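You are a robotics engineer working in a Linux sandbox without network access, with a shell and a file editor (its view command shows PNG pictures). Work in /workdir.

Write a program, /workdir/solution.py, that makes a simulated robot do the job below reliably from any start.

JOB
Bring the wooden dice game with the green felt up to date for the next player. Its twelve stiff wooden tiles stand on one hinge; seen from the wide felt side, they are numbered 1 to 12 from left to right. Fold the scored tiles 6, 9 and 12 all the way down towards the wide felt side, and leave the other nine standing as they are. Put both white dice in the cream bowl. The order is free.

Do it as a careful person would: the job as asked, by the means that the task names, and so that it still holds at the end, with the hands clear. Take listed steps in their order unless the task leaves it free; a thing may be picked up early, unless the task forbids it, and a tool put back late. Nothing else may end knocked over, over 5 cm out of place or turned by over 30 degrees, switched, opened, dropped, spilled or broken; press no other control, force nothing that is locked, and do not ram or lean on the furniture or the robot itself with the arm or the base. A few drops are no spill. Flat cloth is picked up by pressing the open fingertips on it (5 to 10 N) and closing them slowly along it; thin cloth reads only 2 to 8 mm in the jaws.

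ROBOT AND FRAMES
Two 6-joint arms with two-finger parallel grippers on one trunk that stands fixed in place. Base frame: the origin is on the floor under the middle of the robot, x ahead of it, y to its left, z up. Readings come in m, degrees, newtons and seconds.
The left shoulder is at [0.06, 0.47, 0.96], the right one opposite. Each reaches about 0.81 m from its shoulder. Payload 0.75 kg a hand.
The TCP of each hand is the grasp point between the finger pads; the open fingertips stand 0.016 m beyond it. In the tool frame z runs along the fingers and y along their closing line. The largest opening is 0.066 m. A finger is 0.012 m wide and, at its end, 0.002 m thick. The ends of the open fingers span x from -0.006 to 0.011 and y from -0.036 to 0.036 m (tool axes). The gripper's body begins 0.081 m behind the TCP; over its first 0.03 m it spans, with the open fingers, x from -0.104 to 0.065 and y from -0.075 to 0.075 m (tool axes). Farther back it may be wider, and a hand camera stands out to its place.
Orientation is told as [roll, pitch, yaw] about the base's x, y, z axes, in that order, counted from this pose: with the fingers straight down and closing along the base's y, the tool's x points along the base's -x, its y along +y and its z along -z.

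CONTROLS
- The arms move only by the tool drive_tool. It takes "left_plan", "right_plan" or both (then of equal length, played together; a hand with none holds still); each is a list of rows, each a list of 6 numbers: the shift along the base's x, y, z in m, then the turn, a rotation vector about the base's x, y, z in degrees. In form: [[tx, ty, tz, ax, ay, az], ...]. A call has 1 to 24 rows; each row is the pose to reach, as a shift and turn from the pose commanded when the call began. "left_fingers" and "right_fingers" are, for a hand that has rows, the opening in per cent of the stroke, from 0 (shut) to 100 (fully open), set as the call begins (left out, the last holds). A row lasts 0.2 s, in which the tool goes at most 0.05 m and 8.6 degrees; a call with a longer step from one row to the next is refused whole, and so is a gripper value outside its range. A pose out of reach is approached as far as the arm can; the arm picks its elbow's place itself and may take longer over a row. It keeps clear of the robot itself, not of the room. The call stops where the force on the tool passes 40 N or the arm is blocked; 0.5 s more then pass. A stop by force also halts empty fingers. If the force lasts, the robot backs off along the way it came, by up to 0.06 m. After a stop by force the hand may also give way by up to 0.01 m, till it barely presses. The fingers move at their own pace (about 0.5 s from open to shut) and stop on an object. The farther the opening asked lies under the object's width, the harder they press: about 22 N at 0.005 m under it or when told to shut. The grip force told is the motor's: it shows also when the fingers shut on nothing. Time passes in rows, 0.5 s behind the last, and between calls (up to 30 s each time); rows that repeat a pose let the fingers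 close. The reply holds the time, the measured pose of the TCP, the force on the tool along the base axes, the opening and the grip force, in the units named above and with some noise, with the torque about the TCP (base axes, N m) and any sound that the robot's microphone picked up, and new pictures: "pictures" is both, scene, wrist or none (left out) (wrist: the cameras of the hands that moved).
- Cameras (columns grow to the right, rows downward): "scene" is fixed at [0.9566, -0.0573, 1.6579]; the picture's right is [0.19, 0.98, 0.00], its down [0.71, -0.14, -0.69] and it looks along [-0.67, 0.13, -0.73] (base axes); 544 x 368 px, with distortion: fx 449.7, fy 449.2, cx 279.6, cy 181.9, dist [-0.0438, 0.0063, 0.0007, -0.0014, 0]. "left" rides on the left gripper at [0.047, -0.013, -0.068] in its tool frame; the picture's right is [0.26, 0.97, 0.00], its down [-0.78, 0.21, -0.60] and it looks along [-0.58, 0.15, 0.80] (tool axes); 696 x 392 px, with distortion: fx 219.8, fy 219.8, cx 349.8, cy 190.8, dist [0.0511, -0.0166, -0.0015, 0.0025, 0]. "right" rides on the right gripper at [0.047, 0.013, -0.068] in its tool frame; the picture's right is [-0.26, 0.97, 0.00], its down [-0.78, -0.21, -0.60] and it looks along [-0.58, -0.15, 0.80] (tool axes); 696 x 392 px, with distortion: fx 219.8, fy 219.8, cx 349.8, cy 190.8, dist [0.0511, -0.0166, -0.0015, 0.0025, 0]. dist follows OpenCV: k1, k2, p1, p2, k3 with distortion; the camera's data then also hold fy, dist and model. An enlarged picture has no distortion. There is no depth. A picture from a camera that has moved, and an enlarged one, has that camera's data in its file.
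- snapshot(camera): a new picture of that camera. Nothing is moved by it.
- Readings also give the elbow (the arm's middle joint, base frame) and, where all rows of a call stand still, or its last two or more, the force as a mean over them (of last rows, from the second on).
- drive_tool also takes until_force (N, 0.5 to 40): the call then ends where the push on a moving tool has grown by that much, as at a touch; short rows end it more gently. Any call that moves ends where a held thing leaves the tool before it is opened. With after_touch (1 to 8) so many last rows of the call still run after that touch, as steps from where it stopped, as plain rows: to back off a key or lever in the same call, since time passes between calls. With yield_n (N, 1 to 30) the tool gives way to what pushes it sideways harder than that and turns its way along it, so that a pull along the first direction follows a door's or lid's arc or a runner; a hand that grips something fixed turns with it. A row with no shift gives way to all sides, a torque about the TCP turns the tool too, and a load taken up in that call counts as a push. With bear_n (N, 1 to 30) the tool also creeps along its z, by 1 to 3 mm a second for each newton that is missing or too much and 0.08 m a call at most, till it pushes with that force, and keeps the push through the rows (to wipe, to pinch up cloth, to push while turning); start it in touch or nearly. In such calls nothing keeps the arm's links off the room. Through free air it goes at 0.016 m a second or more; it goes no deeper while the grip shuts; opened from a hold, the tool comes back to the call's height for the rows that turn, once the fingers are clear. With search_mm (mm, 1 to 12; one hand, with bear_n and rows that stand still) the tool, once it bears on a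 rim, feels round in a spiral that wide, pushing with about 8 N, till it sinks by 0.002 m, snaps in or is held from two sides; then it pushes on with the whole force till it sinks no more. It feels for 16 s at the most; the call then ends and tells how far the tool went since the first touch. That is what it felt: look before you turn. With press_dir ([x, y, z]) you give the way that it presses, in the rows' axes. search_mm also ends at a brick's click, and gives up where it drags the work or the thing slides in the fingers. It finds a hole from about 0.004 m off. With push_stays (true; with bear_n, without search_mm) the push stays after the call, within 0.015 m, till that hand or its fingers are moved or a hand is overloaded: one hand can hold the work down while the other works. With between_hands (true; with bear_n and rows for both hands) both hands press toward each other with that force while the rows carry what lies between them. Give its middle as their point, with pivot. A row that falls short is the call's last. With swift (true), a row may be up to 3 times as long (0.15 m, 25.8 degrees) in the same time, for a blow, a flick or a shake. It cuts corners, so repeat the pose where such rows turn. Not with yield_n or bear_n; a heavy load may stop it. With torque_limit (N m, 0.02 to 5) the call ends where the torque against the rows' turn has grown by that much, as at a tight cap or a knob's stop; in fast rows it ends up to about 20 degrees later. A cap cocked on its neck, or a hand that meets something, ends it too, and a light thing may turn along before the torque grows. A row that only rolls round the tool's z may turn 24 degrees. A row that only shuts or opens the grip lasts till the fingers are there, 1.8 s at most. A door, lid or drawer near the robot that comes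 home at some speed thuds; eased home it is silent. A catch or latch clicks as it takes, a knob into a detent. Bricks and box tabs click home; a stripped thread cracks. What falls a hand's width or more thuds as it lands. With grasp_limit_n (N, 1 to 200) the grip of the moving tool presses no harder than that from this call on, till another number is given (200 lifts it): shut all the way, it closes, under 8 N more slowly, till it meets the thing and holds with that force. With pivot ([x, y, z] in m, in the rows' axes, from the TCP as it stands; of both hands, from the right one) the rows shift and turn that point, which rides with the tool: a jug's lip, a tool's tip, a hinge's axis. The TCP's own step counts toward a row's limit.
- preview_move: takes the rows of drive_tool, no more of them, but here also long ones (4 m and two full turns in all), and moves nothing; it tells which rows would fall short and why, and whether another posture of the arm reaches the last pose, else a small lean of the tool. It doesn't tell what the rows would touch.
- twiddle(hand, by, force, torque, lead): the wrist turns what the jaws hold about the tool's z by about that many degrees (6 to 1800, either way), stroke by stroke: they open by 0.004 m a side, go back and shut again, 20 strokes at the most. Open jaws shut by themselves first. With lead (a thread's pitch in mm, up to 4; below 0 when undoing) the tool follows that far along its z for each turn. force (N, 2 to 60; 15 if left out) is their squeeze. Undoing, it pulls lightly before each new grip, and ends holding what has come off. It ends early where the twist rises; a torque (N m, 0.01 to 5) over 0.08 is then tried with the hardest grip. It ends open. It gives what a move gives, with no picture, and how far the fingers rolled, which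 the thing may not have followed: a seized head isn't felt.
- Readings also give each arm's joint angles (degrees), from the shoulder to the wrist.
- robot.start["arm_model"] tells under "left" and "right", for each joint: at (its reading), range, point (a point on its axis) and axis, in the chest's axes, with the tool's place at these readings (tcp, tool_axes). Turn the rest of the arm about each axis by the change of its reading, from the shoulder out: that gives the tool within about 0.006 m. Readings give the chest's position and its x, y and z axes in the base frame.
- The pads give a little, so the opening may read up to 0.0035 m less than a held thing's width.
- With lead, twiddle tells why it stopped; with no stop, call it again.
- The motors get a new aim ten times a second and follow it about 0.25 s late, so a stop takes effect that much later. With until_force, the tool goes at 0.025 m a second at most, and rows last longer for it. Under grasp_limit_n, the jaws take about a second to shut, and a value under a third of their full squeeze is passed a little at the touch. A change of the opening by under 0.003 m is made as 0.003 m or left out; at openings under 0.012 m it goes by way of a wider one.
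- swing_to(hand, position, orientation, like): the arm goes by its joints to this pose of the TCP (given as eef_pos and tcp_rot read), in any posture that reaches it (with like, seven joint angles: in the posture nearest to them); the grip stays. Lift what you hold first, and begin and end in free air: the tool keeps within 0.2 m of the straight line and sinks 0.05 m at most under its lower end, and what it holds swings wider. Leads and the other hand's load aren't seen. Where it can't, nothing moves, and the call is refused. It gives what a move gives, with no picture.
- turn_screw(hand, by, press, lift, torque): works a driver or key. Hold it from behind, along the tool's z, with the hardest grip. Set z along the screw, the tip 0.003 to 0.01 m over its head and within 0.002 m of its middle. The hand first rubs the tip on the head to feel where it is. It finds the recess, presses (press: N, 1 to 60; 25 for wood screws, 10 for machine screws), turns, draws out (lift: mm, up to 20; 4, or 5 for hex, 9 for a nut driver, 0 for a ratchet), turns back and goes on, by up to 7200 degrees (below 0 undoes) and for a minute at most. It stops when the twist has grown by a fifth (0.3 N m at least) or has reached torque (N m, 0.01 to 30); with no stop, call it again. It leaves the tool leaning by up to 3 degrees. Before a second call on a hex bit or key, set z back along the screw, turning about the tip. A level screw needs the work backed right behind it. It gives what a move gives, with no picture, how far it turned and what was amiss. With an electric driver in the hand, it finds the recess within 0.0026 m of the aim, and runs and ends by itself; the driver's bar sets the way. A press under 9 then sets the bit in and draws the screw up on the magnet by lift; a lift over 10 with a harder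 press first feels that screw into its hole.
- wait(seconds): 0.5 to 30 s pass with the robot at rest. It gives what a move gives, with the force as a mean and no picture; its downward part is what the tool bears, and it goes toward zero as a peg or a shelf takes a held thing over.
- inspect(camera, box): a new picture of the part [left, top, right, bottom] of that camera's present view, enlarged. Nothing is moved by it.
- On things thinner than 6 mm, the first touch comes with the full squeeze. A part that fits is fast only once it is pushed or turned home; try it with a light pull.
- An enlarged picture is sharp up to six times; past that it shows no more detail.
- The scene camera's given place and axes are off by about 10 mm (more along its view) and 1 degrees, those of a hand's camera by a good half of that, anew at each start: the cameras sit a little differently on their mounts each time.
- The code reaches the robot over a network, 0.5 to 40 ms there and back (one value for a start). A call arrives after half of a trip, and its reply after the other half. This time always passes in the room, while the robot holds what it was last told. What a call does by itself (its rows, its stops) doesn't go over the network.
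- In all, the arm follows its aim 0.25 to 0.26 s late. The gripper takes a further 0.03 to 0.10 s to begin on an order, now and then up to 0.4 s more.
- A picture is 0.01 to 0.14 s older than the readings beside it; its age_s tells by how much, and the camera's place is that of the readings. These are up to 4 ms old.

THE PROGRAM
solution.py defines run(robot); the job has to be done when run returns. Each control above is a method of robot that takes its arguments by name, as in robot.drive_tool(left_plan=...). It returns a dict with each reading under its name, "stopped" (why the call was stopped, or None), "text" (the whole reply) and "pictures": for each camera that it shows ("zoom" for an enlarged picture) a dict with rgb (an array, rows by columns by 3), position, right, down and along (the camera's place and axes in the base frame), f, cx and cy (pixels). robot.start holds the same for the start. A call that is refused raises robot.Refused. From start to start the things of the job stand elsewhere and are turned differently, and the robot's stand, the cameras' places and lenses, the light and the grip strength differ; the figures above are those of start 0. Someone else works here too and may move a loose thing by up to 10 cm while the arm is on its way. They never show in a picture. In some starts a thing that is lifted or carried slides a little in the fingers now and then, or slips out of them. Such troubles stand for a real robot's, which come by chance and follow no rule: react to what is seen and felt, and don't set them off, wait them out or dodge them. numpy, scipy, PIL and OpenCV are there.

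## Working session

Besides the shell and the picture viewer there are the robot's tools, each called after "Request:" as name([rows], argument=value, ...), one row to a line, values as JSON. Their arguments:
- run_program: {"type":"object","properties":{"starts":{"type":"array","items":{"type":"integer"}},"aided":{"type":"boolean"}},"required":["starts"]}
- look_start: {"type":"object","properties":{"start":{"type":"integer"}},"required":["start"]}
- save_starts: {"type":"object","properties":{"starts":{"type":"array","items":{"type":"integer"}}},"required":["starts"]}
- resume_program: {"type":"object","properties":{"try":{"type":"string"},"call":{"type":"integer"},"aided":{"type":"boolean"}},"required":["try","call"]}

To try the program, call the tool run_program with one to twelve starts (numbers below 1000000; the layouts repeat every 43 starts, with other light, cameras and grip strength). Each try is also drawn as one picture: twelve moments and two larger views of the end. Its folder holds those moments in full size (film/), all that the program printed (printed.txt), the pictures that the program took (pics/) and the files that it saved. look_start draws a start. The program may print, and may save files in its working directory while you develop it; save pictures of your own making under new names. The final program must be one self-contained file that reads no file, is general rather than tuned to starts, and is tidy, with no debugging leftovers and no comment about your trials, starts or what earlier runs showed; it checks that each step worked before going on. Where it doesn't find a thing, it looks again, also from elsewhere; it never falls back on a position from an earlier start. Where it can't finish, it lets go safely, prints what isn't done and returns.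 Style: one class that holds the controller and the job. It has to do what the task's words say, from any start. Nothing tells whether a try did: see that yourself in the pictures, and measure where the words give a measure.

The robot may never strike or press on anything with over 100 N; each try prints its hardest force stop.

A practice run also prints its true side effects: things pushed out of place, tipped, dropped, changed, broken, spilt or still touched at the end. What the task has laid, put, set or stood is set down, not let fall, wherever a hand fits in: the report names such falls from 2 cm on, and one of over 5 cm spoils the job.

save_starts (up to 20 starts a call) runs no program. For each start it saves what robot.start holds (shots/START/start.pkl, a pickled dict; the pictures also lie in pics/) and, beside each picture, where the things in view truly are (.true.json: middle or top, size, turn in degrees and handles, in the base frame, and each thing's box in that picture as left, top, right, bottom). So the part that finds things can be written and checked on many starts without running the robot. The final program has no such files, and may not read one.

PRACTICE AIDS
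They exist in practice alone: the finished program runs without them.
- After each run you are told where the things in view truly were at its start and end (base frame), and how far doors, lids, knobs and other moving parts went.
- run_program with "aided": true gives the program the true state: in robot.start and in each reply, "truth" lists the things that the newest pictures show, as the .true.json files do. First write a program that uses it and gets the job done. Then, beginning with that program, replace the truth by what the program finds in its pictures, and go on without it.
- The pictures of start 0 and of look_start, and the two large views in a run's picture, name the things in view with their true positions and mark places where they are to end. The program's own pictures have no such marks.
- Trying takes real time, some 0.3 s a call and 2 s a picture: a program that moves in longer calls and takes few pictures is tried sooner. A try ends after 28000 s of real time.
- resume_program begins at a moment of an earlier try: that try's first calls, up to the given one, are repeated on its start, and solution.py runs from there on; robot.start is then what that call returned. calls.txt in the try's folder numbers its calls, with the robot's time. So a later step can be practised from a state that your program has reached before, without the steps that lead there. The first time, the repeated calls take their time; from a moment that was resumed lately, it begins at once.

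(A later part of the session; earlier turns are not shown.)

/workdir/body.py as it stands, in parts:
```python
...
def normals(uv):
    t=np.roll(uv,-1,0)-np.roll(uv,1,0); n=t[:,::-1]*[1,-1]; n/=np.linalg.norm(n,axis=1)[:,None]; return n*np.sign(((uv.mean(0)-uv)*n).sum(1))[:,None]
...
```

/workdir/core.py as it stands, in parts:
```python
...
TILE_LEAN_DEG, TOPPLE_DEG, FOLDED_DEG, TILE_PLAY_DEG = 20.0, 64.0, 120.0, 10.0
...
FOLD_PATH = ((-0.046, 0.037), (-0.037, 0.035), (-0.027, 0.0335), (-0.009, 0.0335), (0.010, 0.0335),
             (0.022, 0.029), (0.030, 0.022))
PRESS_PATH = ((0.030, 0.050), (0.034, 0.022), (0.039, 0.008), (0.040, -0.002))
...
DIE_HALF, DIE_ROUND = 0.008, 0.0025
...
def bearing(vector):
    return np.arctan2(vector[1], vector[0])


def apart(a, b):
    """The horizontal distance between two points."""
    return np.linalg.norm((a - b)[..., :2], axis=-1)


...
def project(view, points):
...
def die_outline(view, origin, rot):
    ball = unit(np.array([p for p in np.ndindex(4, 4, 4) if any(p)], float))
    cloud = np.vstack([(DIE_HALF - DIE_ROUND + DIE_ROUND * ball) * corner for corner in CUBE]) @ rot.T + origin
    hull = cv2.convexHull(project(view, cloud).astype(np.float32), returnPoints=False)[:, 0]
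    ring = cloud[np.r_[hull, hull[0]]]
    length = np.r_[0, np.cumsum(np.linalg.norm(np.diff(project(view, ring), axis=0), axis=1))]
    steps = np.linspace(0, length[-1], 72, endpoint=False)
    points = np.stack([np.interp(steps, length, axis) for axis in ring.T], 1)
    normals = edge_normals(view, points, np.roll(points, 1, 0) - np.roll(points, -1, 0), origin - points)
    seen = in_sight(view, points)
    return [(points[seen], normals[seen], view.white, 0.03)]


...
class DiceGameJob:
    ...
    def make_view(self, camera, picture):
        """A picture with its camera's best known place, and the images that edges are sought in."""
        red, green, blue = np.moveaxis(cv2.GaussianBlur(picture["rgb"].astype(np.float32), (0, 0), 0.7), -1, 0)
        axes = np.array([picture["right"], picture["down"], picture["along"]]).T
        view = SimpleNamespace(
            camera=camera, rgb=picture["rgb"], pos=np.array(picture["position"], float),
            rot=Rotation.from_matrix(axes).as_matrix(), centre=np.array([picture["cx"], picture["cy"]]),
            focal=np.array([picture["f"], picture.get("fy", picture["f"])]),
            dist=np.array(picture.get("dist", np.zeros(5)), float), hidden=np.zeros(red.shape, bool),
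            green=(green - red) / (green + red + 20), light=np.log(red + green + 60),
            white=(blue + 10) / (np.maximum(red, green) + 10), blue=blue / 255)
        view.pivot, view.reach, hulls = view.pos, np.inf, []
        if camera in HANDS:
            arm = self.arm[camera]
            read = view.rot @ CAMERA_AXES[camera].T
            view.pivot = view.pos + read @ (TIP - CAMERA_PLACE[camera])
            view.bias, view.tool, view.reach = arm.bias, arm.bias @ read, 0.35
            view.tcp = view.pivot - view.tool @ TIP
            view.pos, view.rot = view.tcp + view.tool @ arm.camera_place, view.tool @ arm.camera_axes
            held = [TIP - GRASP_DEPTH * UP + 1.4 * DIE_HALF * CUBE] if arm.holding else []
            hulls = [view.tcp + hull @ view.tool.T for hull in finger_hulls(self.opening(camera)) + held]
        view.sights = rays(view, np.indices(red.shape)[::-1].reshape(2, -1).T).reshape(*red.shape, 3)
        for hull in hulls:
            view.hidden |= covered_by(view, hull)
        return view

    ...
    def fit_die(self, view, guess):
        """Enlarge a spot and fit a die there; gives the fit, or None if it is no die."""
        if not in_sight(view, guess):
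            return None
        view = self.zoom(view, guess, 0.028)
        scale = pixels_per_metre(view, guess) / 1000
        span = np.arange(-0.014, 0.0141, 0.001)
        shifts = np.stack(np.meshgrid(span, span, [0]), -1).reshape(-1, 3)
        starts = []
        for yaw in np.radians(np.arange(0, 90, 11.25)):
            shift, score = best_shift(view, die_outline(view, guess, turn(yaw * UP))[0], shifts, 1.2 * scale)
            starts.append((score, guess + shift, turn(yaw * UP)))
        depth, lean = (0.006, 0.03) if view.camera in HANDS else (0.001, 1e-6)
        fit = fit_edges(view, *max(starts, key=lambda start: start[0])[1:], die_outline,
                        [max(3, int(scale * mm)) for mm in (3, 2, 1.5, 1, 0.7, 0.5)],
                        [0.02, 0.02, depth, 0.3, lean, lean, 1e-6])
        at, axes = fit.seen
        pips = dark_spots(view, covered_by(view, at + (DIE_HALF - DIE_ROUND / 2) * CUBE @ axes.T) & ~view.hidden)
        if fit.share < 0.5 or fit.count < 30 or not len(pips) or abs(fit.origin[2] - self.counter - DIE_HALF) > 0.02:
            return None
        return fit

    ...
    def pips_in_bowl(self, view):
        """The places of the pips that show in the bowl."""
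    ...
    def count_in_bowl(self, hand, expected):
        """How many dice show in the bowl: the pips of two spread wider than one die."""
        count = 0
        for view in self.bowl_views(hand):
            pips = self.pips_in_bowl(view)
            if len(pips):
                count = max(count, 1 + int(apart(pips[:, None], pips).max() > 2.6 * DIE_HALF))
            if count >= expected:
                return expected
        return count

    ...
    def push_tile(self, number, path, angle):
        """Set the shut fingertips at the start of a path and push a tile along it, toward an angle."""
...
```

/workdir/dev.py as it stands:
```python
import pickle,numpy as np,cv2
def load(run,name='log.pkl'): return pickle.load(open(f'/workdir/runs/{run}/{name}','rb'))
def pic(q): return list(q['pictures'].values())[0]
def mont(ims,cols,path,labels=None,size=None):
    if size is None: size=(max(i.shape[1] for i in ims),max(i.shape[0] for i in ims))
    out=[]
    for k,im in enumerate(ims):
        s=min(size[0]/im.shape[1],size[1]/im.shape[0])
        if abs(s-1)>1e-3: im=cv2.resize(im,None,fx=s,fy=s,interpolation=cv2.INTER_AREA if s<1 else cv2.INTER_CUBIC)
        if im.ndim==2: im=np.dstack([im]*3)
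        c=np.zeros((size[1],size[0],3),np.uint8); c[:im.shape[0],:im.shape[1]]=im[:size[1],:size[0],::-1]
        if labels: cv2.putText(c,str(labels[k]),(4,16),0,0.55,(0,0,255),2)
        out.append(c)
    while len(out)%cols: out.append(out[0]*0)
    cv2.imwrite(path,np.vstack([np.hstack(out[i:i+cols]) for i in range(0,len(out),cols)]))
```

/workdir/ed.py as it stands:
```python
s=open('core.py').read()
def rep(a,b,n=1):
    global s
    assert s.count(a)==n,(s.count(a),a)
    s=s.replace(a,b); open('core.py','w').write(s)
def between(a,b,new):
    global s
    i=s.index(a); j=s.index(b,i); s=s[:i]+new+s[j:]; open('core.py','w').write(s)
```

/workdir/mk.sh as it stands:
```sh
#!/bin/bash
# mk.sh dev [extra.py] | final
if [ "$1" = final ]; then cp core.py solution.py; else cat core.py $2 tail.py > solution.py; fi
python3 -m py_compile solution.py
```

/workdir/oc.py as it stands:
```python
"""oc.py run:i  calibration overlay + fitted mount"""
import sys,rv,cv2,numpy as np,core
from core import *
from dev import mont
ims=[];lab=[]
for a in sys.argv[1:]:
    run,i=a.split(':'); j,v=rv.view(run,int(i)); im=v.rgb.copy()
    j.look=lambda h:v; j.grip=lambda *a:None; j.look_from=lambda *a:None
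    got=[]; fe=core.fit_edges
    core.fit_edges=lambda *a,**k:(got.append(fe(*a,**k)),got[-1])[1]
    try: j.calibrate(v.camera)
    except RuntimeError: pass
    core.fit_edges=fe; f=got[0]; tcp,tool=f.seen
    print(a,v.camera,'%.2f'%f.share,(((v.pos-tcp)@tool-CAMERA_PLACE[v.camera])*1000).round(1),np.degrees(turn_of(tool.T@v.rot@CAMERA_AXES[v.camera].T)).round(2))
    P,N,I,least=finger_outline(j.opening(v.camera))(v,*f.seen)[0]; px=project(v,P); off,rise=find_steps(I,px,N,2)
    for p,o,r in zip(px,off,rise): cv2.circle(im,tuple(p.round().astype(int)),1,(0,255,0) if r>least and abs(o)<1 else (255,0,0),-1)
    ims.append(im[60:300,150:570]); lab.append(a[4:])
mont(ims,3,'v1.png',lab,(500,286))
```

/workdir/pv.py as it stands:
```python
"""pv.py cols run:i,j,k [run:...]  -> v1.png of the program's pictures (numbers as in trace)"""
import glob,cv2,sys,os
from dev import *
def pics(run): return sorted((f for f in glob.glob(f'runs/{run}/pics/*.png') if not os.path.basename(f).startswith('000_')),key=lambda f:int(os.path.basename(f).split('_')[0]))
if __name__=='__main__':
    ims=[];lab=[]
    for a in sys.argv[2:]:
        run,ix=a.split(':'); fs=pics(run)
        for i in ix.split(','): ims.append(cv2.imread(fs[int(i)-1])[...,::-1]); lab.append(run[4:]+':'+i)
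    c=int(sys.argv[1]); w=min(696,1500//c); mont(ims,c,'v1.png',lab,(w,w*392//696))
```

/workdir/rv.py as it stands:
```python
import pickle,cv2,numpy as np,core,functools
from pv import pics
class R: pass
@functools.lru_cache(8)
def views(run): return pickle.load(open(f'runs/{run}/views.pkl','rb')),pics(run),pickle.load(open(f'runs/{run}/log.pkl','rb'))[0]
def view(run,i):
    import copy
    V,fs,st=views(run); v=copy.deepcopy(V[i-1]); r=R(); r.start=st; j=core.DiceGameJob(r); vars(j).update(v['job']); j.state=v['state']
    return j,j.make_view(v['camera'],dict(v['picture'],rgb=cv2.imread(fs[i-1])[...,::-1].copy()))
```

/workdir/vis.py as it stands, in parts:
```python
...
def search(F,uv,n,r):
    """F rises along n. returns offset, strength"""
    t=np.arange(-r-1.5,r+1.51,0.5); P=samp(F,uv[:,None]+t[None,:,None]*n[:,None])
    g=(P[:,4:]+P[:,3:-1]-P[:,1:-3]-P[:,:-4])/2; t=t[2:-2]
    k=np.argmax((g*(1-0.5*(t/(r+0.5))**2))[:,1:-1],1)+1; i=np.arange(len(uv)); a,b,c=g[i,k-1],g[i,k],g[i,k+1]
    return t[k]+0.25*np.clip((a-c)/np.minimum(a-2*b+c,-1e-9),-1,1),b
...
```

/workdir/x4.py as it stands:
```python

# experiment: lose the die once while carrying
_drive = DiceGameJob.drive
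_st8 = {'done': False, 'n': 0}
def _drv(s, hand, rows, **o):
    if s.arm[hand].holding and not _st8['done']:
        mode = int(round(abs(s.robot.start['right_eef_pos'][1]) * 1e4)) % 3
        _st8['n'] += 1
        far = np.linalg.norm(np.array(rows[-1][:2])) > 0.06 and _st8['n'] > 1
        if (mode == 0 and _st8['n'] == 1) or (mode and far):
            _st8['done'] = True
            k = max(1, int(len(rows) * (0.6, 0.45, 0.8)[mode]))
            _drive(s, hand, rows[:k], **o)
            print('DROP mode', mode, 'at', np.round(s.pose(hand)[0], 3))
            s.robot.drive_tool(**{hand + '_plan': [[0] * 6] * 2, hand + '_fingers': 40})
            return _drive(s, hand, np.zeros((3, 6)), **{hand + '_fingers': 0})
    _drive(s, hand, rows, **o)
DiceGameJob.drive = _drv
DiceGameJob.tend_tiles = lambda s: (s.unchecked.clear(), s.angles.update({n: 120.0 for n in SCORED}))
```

```bash
cd /workdir && cat > /tmp/e.py <<'EOF'
from ed import *
rep("return [(points[seen], normals[seen], view.white, 0.03)]","return [(points[seen], normals[seen], view.tones, 0.04)]")
rep('''        view.pivot, view.reach, hulls =''','''        view.tones = np.array([view.white, 0.6 * view.light])
        view.pivot, view.reach, hulls =''')
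rep("if fit.share < 0.5 or fit.count < 30","if fit.share < 0.58 or fit.count < 32")
EOF
./py /tmp/e.py; cat > od.py <<'EOF'
"""od.py run:i  die fit overlay"""
import sys,rv,re,cv2,numpy as np,core
from core import *
from dev import mont
ims=[];lab=[]
for a in sys.argv[1:]:
    run,i=a.split(':'); j,v=rv.view(run,int(i)); im=v.rgb.copy()
    guess=[np.array(eval(m[1])) for l in open(f'runs/{run}/trace.txt') for m in [re.match(r'\d+/%s fit_die \w+ (\[.*\])'%i,l)] if m][0]
    j.zoom=lambda view,*a:view; got=[]; fe=core.fit_edges
    core.fit_edges=lambda *a,**k:(got.append(fe(*a,**k)),got[-1])[1]; j.fit_die(v,guess); core.fit_edges=fe; f=got[0]
    for p in project(v,die_outline(v,*f.seen)[0][0]): cv2.circle(im,tuple(p.round().astype(int)),2,(255,0,0),-1)
    ims.append(im); lab.append(a[4:]+' %.2f'%f.share); print(a,f.origin.round(4),round(np.degrees(bearing(f.rot[:,0]))),np.degrees(f.skew).round(1))
mont(ims,3,'v1.png',lab,(480,270))
EOF
./py od.py 018_start28:29 020_start46:40 020_start49:61 020_start49:67 020_start49:47 020_start62:59 018_start19:36 020_start46:34 020_start49:65
```

```text
018_start28:29 [ 0.4076 -0.013   0.9266] 78 [-0.3 -0.6 -0. ]
020_start46:40 [ 0.4486 -0.0834  0.9282] 14 [ 0.4 -0.8  0. ]
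020_start49:61 [0.5531 0.04   0.9276] 35 [-0.3 -0.2  0. ]
020_start49:67 [0.5531 0.041  0.9336] 34 [-0.9 -0.5 -0. ]
020_start49:47 [0.5546 0.0383 0.9293] 33 [-0.  -0.2  0. ]
020_start62:59 [ 0.4615 -0.0108  0.9286] 53 [ 0.1 -0.2 -0. ]
018_start19:36 [ 0.3133 -0.1538  0.9308] 61 [-0. -0. -0.]
020_start46:34 [0.343  0.5193 0.9293] 1 [-0. -0.  0.]
020_start49:65 [0.553  0.0395 0.9248] 35 [ 1.8 -1.3  0. ]
```

View /workdir/v1.png

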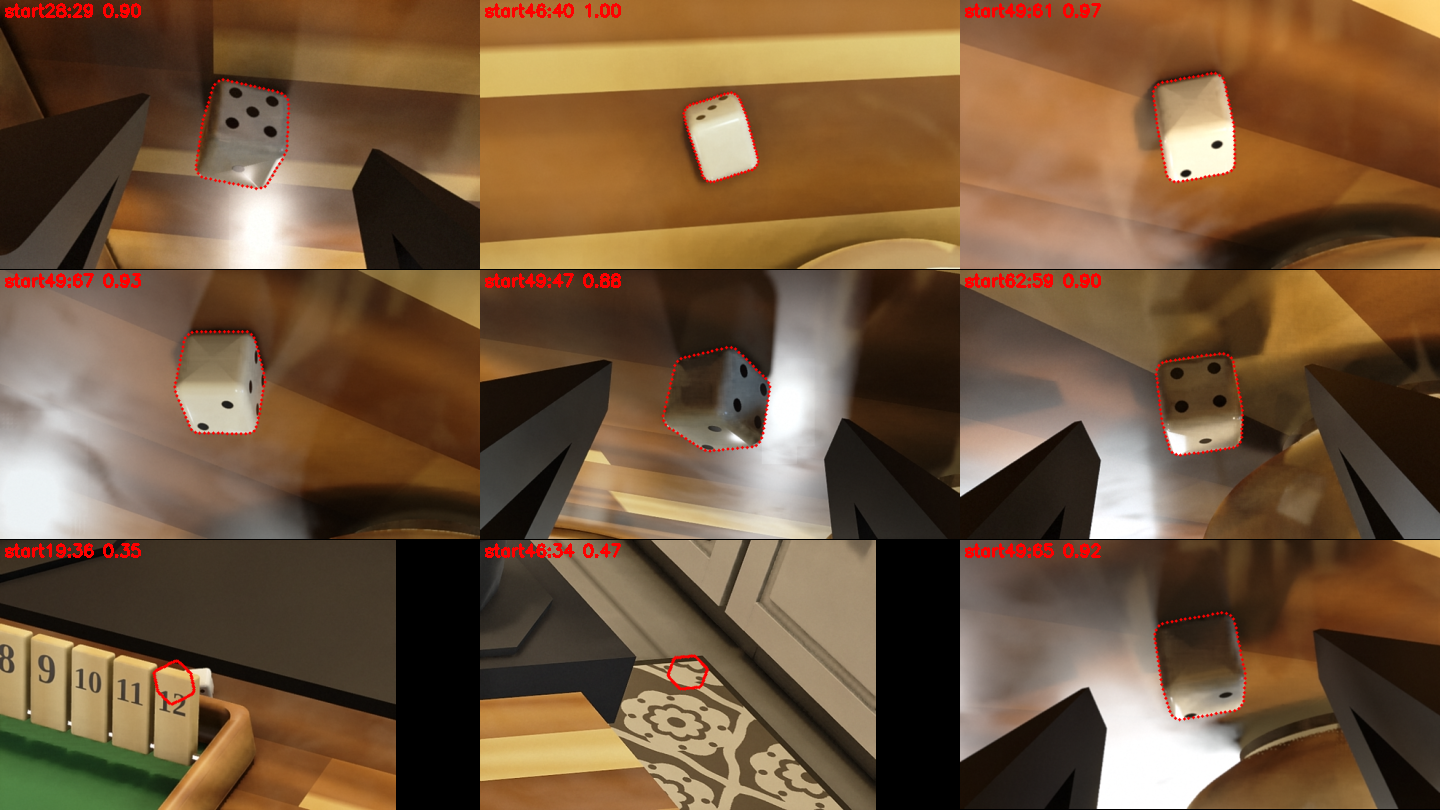

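```bash
cd /workdir && cat > cb.py <<'EOF'
import glob,re,numpy as np
R={1:[],2:[]}
for d in sorted(glob.glob('runs/01[2678]_*')+glob.glob('runs/02*')):
    try: L=open(d+'/trace.txt').read().splitlines()
    except: continue
    for a,b in zip(L,L[1:]):
        m=re.search(r'count_in_bowl (\d) -> (\d)',b)
        if m and 'pips_in_bowl' in a: R[int(m[1])].append(d[5:]+':'+a.split()[0].split('/')[1])
import pickle; pickle.dump(R,open('cb.pkl','wb'))
import rv
from core import *
for k in R:
    S=[]
    for a in R[k]:
        run,i=a.split(':'); j,v=rv.view(run,int(i)); j.zoom=lambda view,*a:view; p=j.pips_in_bowl(v)
        S.append((round(apart(p[:,None],p).max()*1000,1) if len(p) else 0,len(p),a[1:3]+'.'+a[9:]))
    S.sort(reverse=k==1); print(k,len(S),S[:14])
EOF
./py cb.py
```

```text
1 32 [(np.float64(22.7), 6, '18.15:21'), (np.float64(21.8), 13, '17.8:24'), (np.float64(21.1), 8, '17.13:21'), (np.float64(20.9), 7, '12.20:25'), (np.float64(19.6), 7, '20.54:29'), (np.float64(19.5), 8, '12.23:23'), (np.float64(19.4), 4, '16.2:19'), (np.float64(19.2), 7, '16.20:20'), (np.float64(19.2), 6, '20.43:33'), (np.float64(19.1), 7, '18.22:21'), (np.float64(18.7), 4, '12.2:20'), (np.float64(18.6), 5, '17.9:20'), (np.float64(18.6), 5, '17.5:22'), (np.float64(18.6), 5, '12.18:25')]
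2 30 [(np.float64(33.6), 11, '18.28:34'), (np.float64(34.2), 9, '18.7:46'), (np.float64(34.7), 15, '18.15:34'), (np.float64(35.1), 16, '12.18:44'), (np.float64(35.7), 18, '17.5:35'), (np.float64(36.9), 23, '12.20:41'), (np.float64(37.1), 10, '12.3:34'), (np.float64(37.1), 10, '18.16:32'), (np.float64(37.9), 12, '18.19:59'), (np.float64(38.3), 13, '17.13:79'), (np.float64(38.5), 13, '18.21:34'), (np.float64(38.8), 17, '18.22:41'), (np.float64(39.1), 10, '18.29:34'), (np.float64(39.2), 15, '17.4:34')]
```

```bash
cd /workdir && cat > /tmp/e.py <<'EOF'
from ed import *
rep("max() > 2.6 * DIE_HALF","max() > 3.3 * DIE_HALF")
EOF
./py /tmp/e.py
head -n -1 x4.py > x5.py; cat >> x5.py <<'EOF'
_tend = DiceGameJob.tend_tiles
_st9 = {'lean': False, 'press': False}
def _tnd(s):
    if not s.unchecked and not _st9['lean']:
        _st9['lean'] = True
        s.push_tile(8, FOLD_PATH[:3] + ((-0.006, 0.0335),), 0.0)
        print('LEANED 8')
        return
    if not s.unchecked and s.angles[9] > 100 and not _st9['press']:
        _st9['press'] = True
        print('PRESS 9')
        return s.push_tile(9, PRESS_PATH, FOLDED_DEG)
    _tend(s)
DiceGameJob.tend_tiles = _tnd
EOF
./mk.sh dev x5.py
```

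```text
(no output)
```

Request:
run_program(starts=[49,62,50])

```text
start 49: the program ran to its end; ended at 289 s after 292 calls; force stops 0; side effects: none; picture: runs/021_start49/film.png
truly, at the start (base frame, m): number twelve tile middle [0.53, -0.09, 0.967], turned to -0.0 degrees (shut 0.0, open 120.0); number nine tile middle [0.53, -0.168, 0.967], turned to -0.0 degrees (shut 0.0, open 120.0); number six tile middle [0.53, -0.246, 0.967], turned to -0.0 degrees (shut 0.0, open 120.0); dice middle [0.47, 0.088, 0.928], turned 118.0 degrees; bowl middle [0.61, 0.13, 0.951], turned 4.0 degrees; dice middle [0.498, 0.212, 0.928], turned -58.0 degrees; number ten tile middle [0.53, -0.142, 0.967], turned to -0.0 degrees (shut 0.0, open 120.0); number eleven tile middle [0.53, -0.116, 0.967], turned to -0.0 degrees (shut 0.0, open 120.0); number eight tile middle [0.53, -0.194, 0.967], turned to -0.0 degrees (shut 0.0, open 120.0); number seven tile middle [0.53, -0.22, 0.967], turned to -0.0 degrees (shut 0.0, open 120.0); number five tile middle [0.53, -0.272, 0.967], turned to -0.0 degrees (shut 0.0, open 120.0); number four tile middle [0.53, -0.298, 0.967], turned to -0.0 degrees (shut 0.0, open 120.0); number three tile middle [0.53, -0.324, 0.967], turned to -0.0 degrees (shut 0.0, open 120.0); number two tile middle [0.53, -0.35, 0.967], turned to -0.0 degrees (shut 0.0, open 120.0); number one tile middle [0.53, -0.376, 0.967], turned to -0.0 degrees (shut 0.0, open 120.0); dice game middle [0.607, -0.233, 0.937], turned 90.0 degrees
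truly, at the end (base frame, m): number twelve tile middle [0.555, -0.09, 0.944], turned to 120.0 degrees (shut 0.0, open 120.0); number nine tile middle [0.555, -0.168, 0.944], turned to 120.0 degrees (shut 0.0, open 120.0); number six tile middle [0.556, -0.246, 0.944], turned to 120.0 degrees (shut 0.0, open 120.0); dice middle [0.595, 0.141, 0.935], turned -111.0 degrees; bowl middle [0.61, 0.13, 0.951], turned 4.0 degrees; dice middle [0.623, 0.129, 0.935], turned -26.0 degrees; number one tile middle [0.529, -0.376, 0.967], turned to -0.0 degrees (shut 0.0, open 120.0); number two tile middle [0.529, -0.35, 0.967], turned to -0.0 degrees (shut 0.0, open 120.0); number three tile middle [0.529, -0.324, 0.967], turned to -0.0 degrees (shut 0.0, open 120.0); number four tile middle [0.529, -0.298, 0.967], turned to -0.0 degrees (shut 0.0, open 120.0); number five tile middle [0.528, -0.272, 0.967], turned to -0.0 degrees (shut 0.0, open 120.0); number seven tile middle [0.528, -0.22, 0.967], turned to -0.0 degrees (shut 0.0, open 120.0); number eight tile middle [0.528, -0.194, 0.967], turned to -0.0 degrees (shut 0.0, open 120.0); number ten tile middle [0.528, -0.142, 0.967], turned to -0.0 degrees (shut 0.0, open 120.0)
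truly, parts that move: number twelve tile turns from 0 (shut) to 120 (open) degrees: -0 at the start, -0 to 120 on the way, 120 at the end; number nine tile turns from 0 (shut) to 120 (open) degrees: -0 at the start, -0 to 120 on the way, 120 at the end; number six tile turns from 0 (shut) to 120 (open) degrees: -0 at the start, -0 to 120 on the way, 120 at the end; number ten tile turns from 0 (shut) to 120 (open) degrees: -0 at the start, -0 to -0 on the way, -0 at the end; number eleven tile turns from 0 (shut) to 120 (open) degrees: -0 at the start, -0 to -0 on the way, -0 at the end; number eight tile turns from 0 (shut) to 120 (open) degrees: -0 at the start, -0 to 22 on the way, -0 at the end; number seven tile turns from 0 (shut) to 120 (open) degrees: -0 at the start, -0 to -0 on the way, -0 at the end; number five tile turns from 0 (shut) to 120 (open) degrees: -0 at the start, -0 to -0 on the way, -0 at the end
DROP mode 1 at [0.5   0.126 1.037]
Trouble: the die slipped out of the fingers
Trouble: the left hand cannot get at the die
Trouble: the left hand cannot get at the die
Trouble: the left hand cannot get at the die
Trouble: the left hand cannot get at the die
LEANED 8
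PRESS 9
Done.

start 62: the program ran to its end; ended at 284 s after 268 calls; force stops 0; side effects: none; picture: runs/021_start62/film.png
truly, at the start (base frame, m): number twelve tile middle [0.351, -0.14, 0.967], turned to -0.0 degrees (shut 0.0, open 120.0); number nine tile middle [0.351, -0.218, 0.967], turned to -0.0 degrees (shut 0.0, open 120.0); number six tile middle [0.351, -0.296, 0.967], turned to -0.0 degrees (shut 0.0, open 120.0); dice middle [0.291, -0.17, 0.928], turned -153.0 degrees; bowl middle [0.448, 0.067, 0.951], turned 40.0 degrees; dice middle [0.295, 0.131, 0.928], turned 155.0 degrees; number eight tile middle [0.351, -0.244, 0.967], turned to -0.0 degrees (shut 0.0, open 120.0); number seven tile middle [0.351, -0.27, 0.967], turned to -0.0 degrees (shut 0.0, open 120.0); number ten tile middle [0.351, -0.192, 0.967], turned to -0.0 degrees (shut 0.0, open 120.0); number eleven tile middle [0.351, -0.166, 0.967], turned to -0.0 degrees (shut 0.0, open 120.0); number five tile middle [0.351, -0.322, 0.967], turned to -0.0 degrees (shut 0.0, open 120.0); number four tile middle [0.351, -0.348, 0.967], turned to -0.0 degrees (shut 0.0, open 120.0); number three tile middle [0.351, -0.374, 0.967], turned to -0.0 degrees (shut 0.0, open 120.0); number two tile middle [0.351, -0.4, 0.967], turned to -0.0 degrees (shut 0.0, open 120.0); number one tile middle [0.351, -0.426, 0.967], turned to -0.0 degrees (shut 0.0, open 120.0); dice game middle [0.428, -0.283, 0.937], turned 90.0 degrees
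truly, at the end (base frame, m): number twelve tile middle [0.378, -0.14, 0.944], turned to 120.0 degrees (shut 0.0, open 120.0); number nine tile middle [0.378, -0.218, 0.944], turned to 120.0 degrees (shut 0.0, open 120.0); number six tile middle [0.378, -0.296, 0.944], turned to 120.0 degrees (shut 0.0, open 120.0); dice middle [0.457, 0.078, 0.935], turned -97.0 degrees; bowl middle [0.448, 0.067, 0.951], turned 41.0 degrees; dice middle [0.44, 0.07, 0.935], turned -49.0 degrees; number one tile middle [0.351, -0.426, 0.967], turned to -0.0 degrees (shut 0.0, open 120.0); number two tile middle [0.351, -0.4, 0.967], turned to -0.0 degrees (shut 0.0, open 120.0); number three tile middle [0.351, -0.374, 0.967], turned to -0.0 degrees (shut 0.0, open 120.0); number four tile middle [0.351, -0.348, 0.967], turned to -0.0 degrees (shut 0.0, open 120.0); number five tile middle [0.351, -0.322, 0.967], turned to -0.0 degrees (shut 0.0, open 120.0); number seven tile middle [0.351, -0.27, 0.967], turned to -0.0 degrees (shut 0.0, open 120.0); number eight tile middle [0.351, -0.244, 0.967], turned to -0.0 degrees (shut 0.0, open 120.0); dice game middle [0.428, -0.283, 0.937], turned 90.0 degrees; number ten tile middle [0.351, -0.192, 0.967], turned to -0.0 degrees (shut 0.0, open 120.0); number eleven tile middle [0.351, -0.166, 0.967], turned to -0.0 degrees (shut 0.0, open 120.0)
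truly, parts that move: number twelve tile turns from 0 (shut) to 120 (open) degrees: -0 at the start, -0 to 120 on the way, 120 at the end; number nine tile turns from 0 (shut) to 120 (open) degrees: -0 at the start, -0 to 120 on the way, 120 at the end; number six tile turns from 0 (shut) to 120 (open) degrees: -0 at the start, -0 to 120 on the way, 120 at the end; number eight tile turns from 0 (shut) to 120 (open) degrees: -0 at the start, -0 to 27.2 on the way, -0 at the end; number seven tile turns from 0 (shut) to 120 (open) degrees: -0 at the start, -0 to -0 on the way, -0 at the end; number ten tile turns from 0 (shut) to 120 (open) degrees: -0 at the start, -0 to -0 on the way, -0 at the end; number eleven tile turns from 0 (shut) to 120 (open) degrees: -0 at the start, -0 to -0 on the way, -0 at the end; number five tile turns from 0 (shut) to 120 (open) degrees: -0 at the start, -0 to -0 on the way, -0 at the end
DROP mode 1 at [ 0.344 -0.086  1.032]
Trouble: the die slipped out of the fingers
Trouble: the die is not where it was seen
LEANED 8
PRESS 9
Done.

start 50: the program ran to its end; ended at 272 s after 307 calls; force stops 0; side effects: die was dropped, not set down; dice was let fall 8 cm into its place; picture: runs/021_start50/film.png
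truly, at the start (base frame, m): number twelve tile middle [0.34, -0.04, 0.967], turned to -0.0 degrees (shut 0.0, open 120.0); number nine tile middle [0.34, -0.118, 0.967], turned to -0.0 degrees (shut 0.0, open 120.0); number six tile middle [0.34, -0.196, 0.967], turned to -0.0 degrees (shut 0.0, open 120.0); dice middle [0.311, 0.106, 0.928], turned 94.0 degrees; bowl middle [0.437, 0.097, 0.951], turned -58.0 degrees; dice middle [0.298, 0.289, 0.928], turned -142.0 degrees; number eight tile middle [0.34, -0.144, 0.967], turned to -0.0 degrees (shut 0.0, open 120.0); number seven tile middle [0.34, -0.17, 0.967], turned to -0.0 degrees (shut 0.0, open 120.0); number ten tile middle [0.34, -0.092, 0.967], turned to -0.0 degrees (shut 0.0, open 120.0); number eleven tile middle [0.34, -0.066, 0.967], turned to -0.0 degrees (shut 0.0, open 120.0); number five tile middle [0.34, -0.222, 0.967], turned to -0.0 degrees (shut 0.0, open 120.0); number four tile middle [0.34, -0.248, 0.967], turned to -0.0 degrees (shut 0.0, open 120.0); number three tile middle [0.34, -0.274, 0.967], turned to -0.0 degrees (shut 0.0, open 120.0); number two tile middle [0.34, -0.3, 0.967], turned to -0.0 degrees (shut 0.0, open 120.0); number one tile middle [0.34, -0.326, 0.967], turned to -0.0 degrees (shut 0.0, open 120.0); dice game middle [0.417, -0.183, 0.937], turned 90.0 degrees
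truly, at the end (base frame, m): number twelve tile middle [0.367, -0.04, 0.944], turned to 120.0 degrees (shut 0.0, open 120.0); number nine tile middle [0.367, -0.118, 0.944], turned to 120.0 degrees (shut 0.0, open 120.0); number six tile middle [0.367, -0.196, 0.944], turned to 120.0 degrees (shut 0.0, open 120.0); dice middle [0.442, 0.082, 0.935], turned -23.0 degrees; bowl middle [0.437, 0.097, 0.951], turned -57.0 degrees; dice middle [0.42, 0.115, 0.935], turned -133.0 degrees; number one tile middle [0.34, -0.326, 0.967], turned to -0.0 degrees (shut 0.0, open 120.0); number two tile middle [0.34, -0.3, 0.967], turned to -0.0 degrees (shut 0.0, open 120.0); number three tile middle [0.34, -0.274, 0.967], turned to -0.0 degrees (shut 0.0, open 120.0); number four tile middle [0.34, -0.248, 0.967], turned to -0.0 degrees (shut 0.0, open 120.0); number five tile middle [0.34, -0.222, 0.967], turned to -0.0 degrees (shut 0.0, open 120.0); number seven tile middle [0.34, -0.17, 0.967], turned to -0.0 degrees (shut 0.0, open 120.0); number eight tile middle [0.34, -0.144, 0.967], turned to -0.0 degrees (shut 0.0, open 120.0); dice game middle [0.417, -0.183, 0.937], turned 90.0 degrees; number ten tile middle [0.34, -0.092, 0.967], turned to -0.0 degrees (shut 0.0, open 120.0); spoon middle [0.639, -0.29, 0.923], turned 98.0 degrees
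truly, parts that move: number twelve tile turns from 0 (shut) to 120 (open) degrees: -0 at the start, -0 to 120 on the way, 120 at the end; number nine tile turns from 0 (shut) to 120 (open) degrees: -0 at the start, -0 to 120 on the way, 120 at the end; number six tile turns from 0 (shut) to 120 (open) degrees: -0 at the start, -0 to 120 on the way, 120 at the end; number eight tile turns from 0 (shut) to 120 (open) degrees: -0 at the start, -0 to 24.5 on the way, -0 at the end; number seven tile turns from 0 (shut) to 120 (open) degrees: -0 at the start, -0 to -0 on the way, -0 at the end; number ten tile turns from 0 (shut) to 120 (open) degrees: -0 at the start, -0 to -0 on the way, -0 at the end; number eleven tile turns from 0 (shut) to 120 (open) degrees: -0 at the start, -0 to -0 on the way, -0 at the end; number five tile turns from 0 (shut) to 120 (open) degrees: -0 at the start, -0 to -0 on the way, -0 at the end
DROP mode 2 at [0.398 0.11  1.033]
Trouble: the die slipped out of the fingers
LEANED 8
PRESS 9
Done.
```

```bash
cd /workdir && ls && cat mk.sh && wc core.py && cp core.py core_v5.py
```

```text
__pycache__
an1.py
body.py
calls.py
cb.pkl
cb.py
core.py
core_v1.py
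core_v2.py
core_v3.py
core_v4.py
dev.py
ds.pkl
ds.py
ds2.pkl
ds2.py
ds3.py
ed.py
fing.py
fing2.py
game.py
kin.py
m_scene0.png
m_scene1.png
m_scene2.png
mk.sh
mounts.pkl
ob.py
oc.py
od.py
offl.py
og.py
om.py
ov.py
pics
plans.py
plans2.py
plans3.py
play.pkl
play.py
play2.py
play3.py
play4.py
play5.py
play6.py
pv.py
py
runs
rv.py
shots
slack.py
sm.py
solution.py
start0
summ.py
sy.py
ta.py
tail.py
tb.py
tb2.py
tr.py
v1.png
v2.png
vis.py
x1.py
x2.py
x3.py
x4.py
x5.py
#!/bin/bash
# mk.sh dev [extra.py] | final
if [ "$1" = final ]; then cp core.py solution.py; else cat core.py $2 tail.py > solution.py; fi
python3 -m py_compile solution.py
 1255  7759 65267 core.py
```

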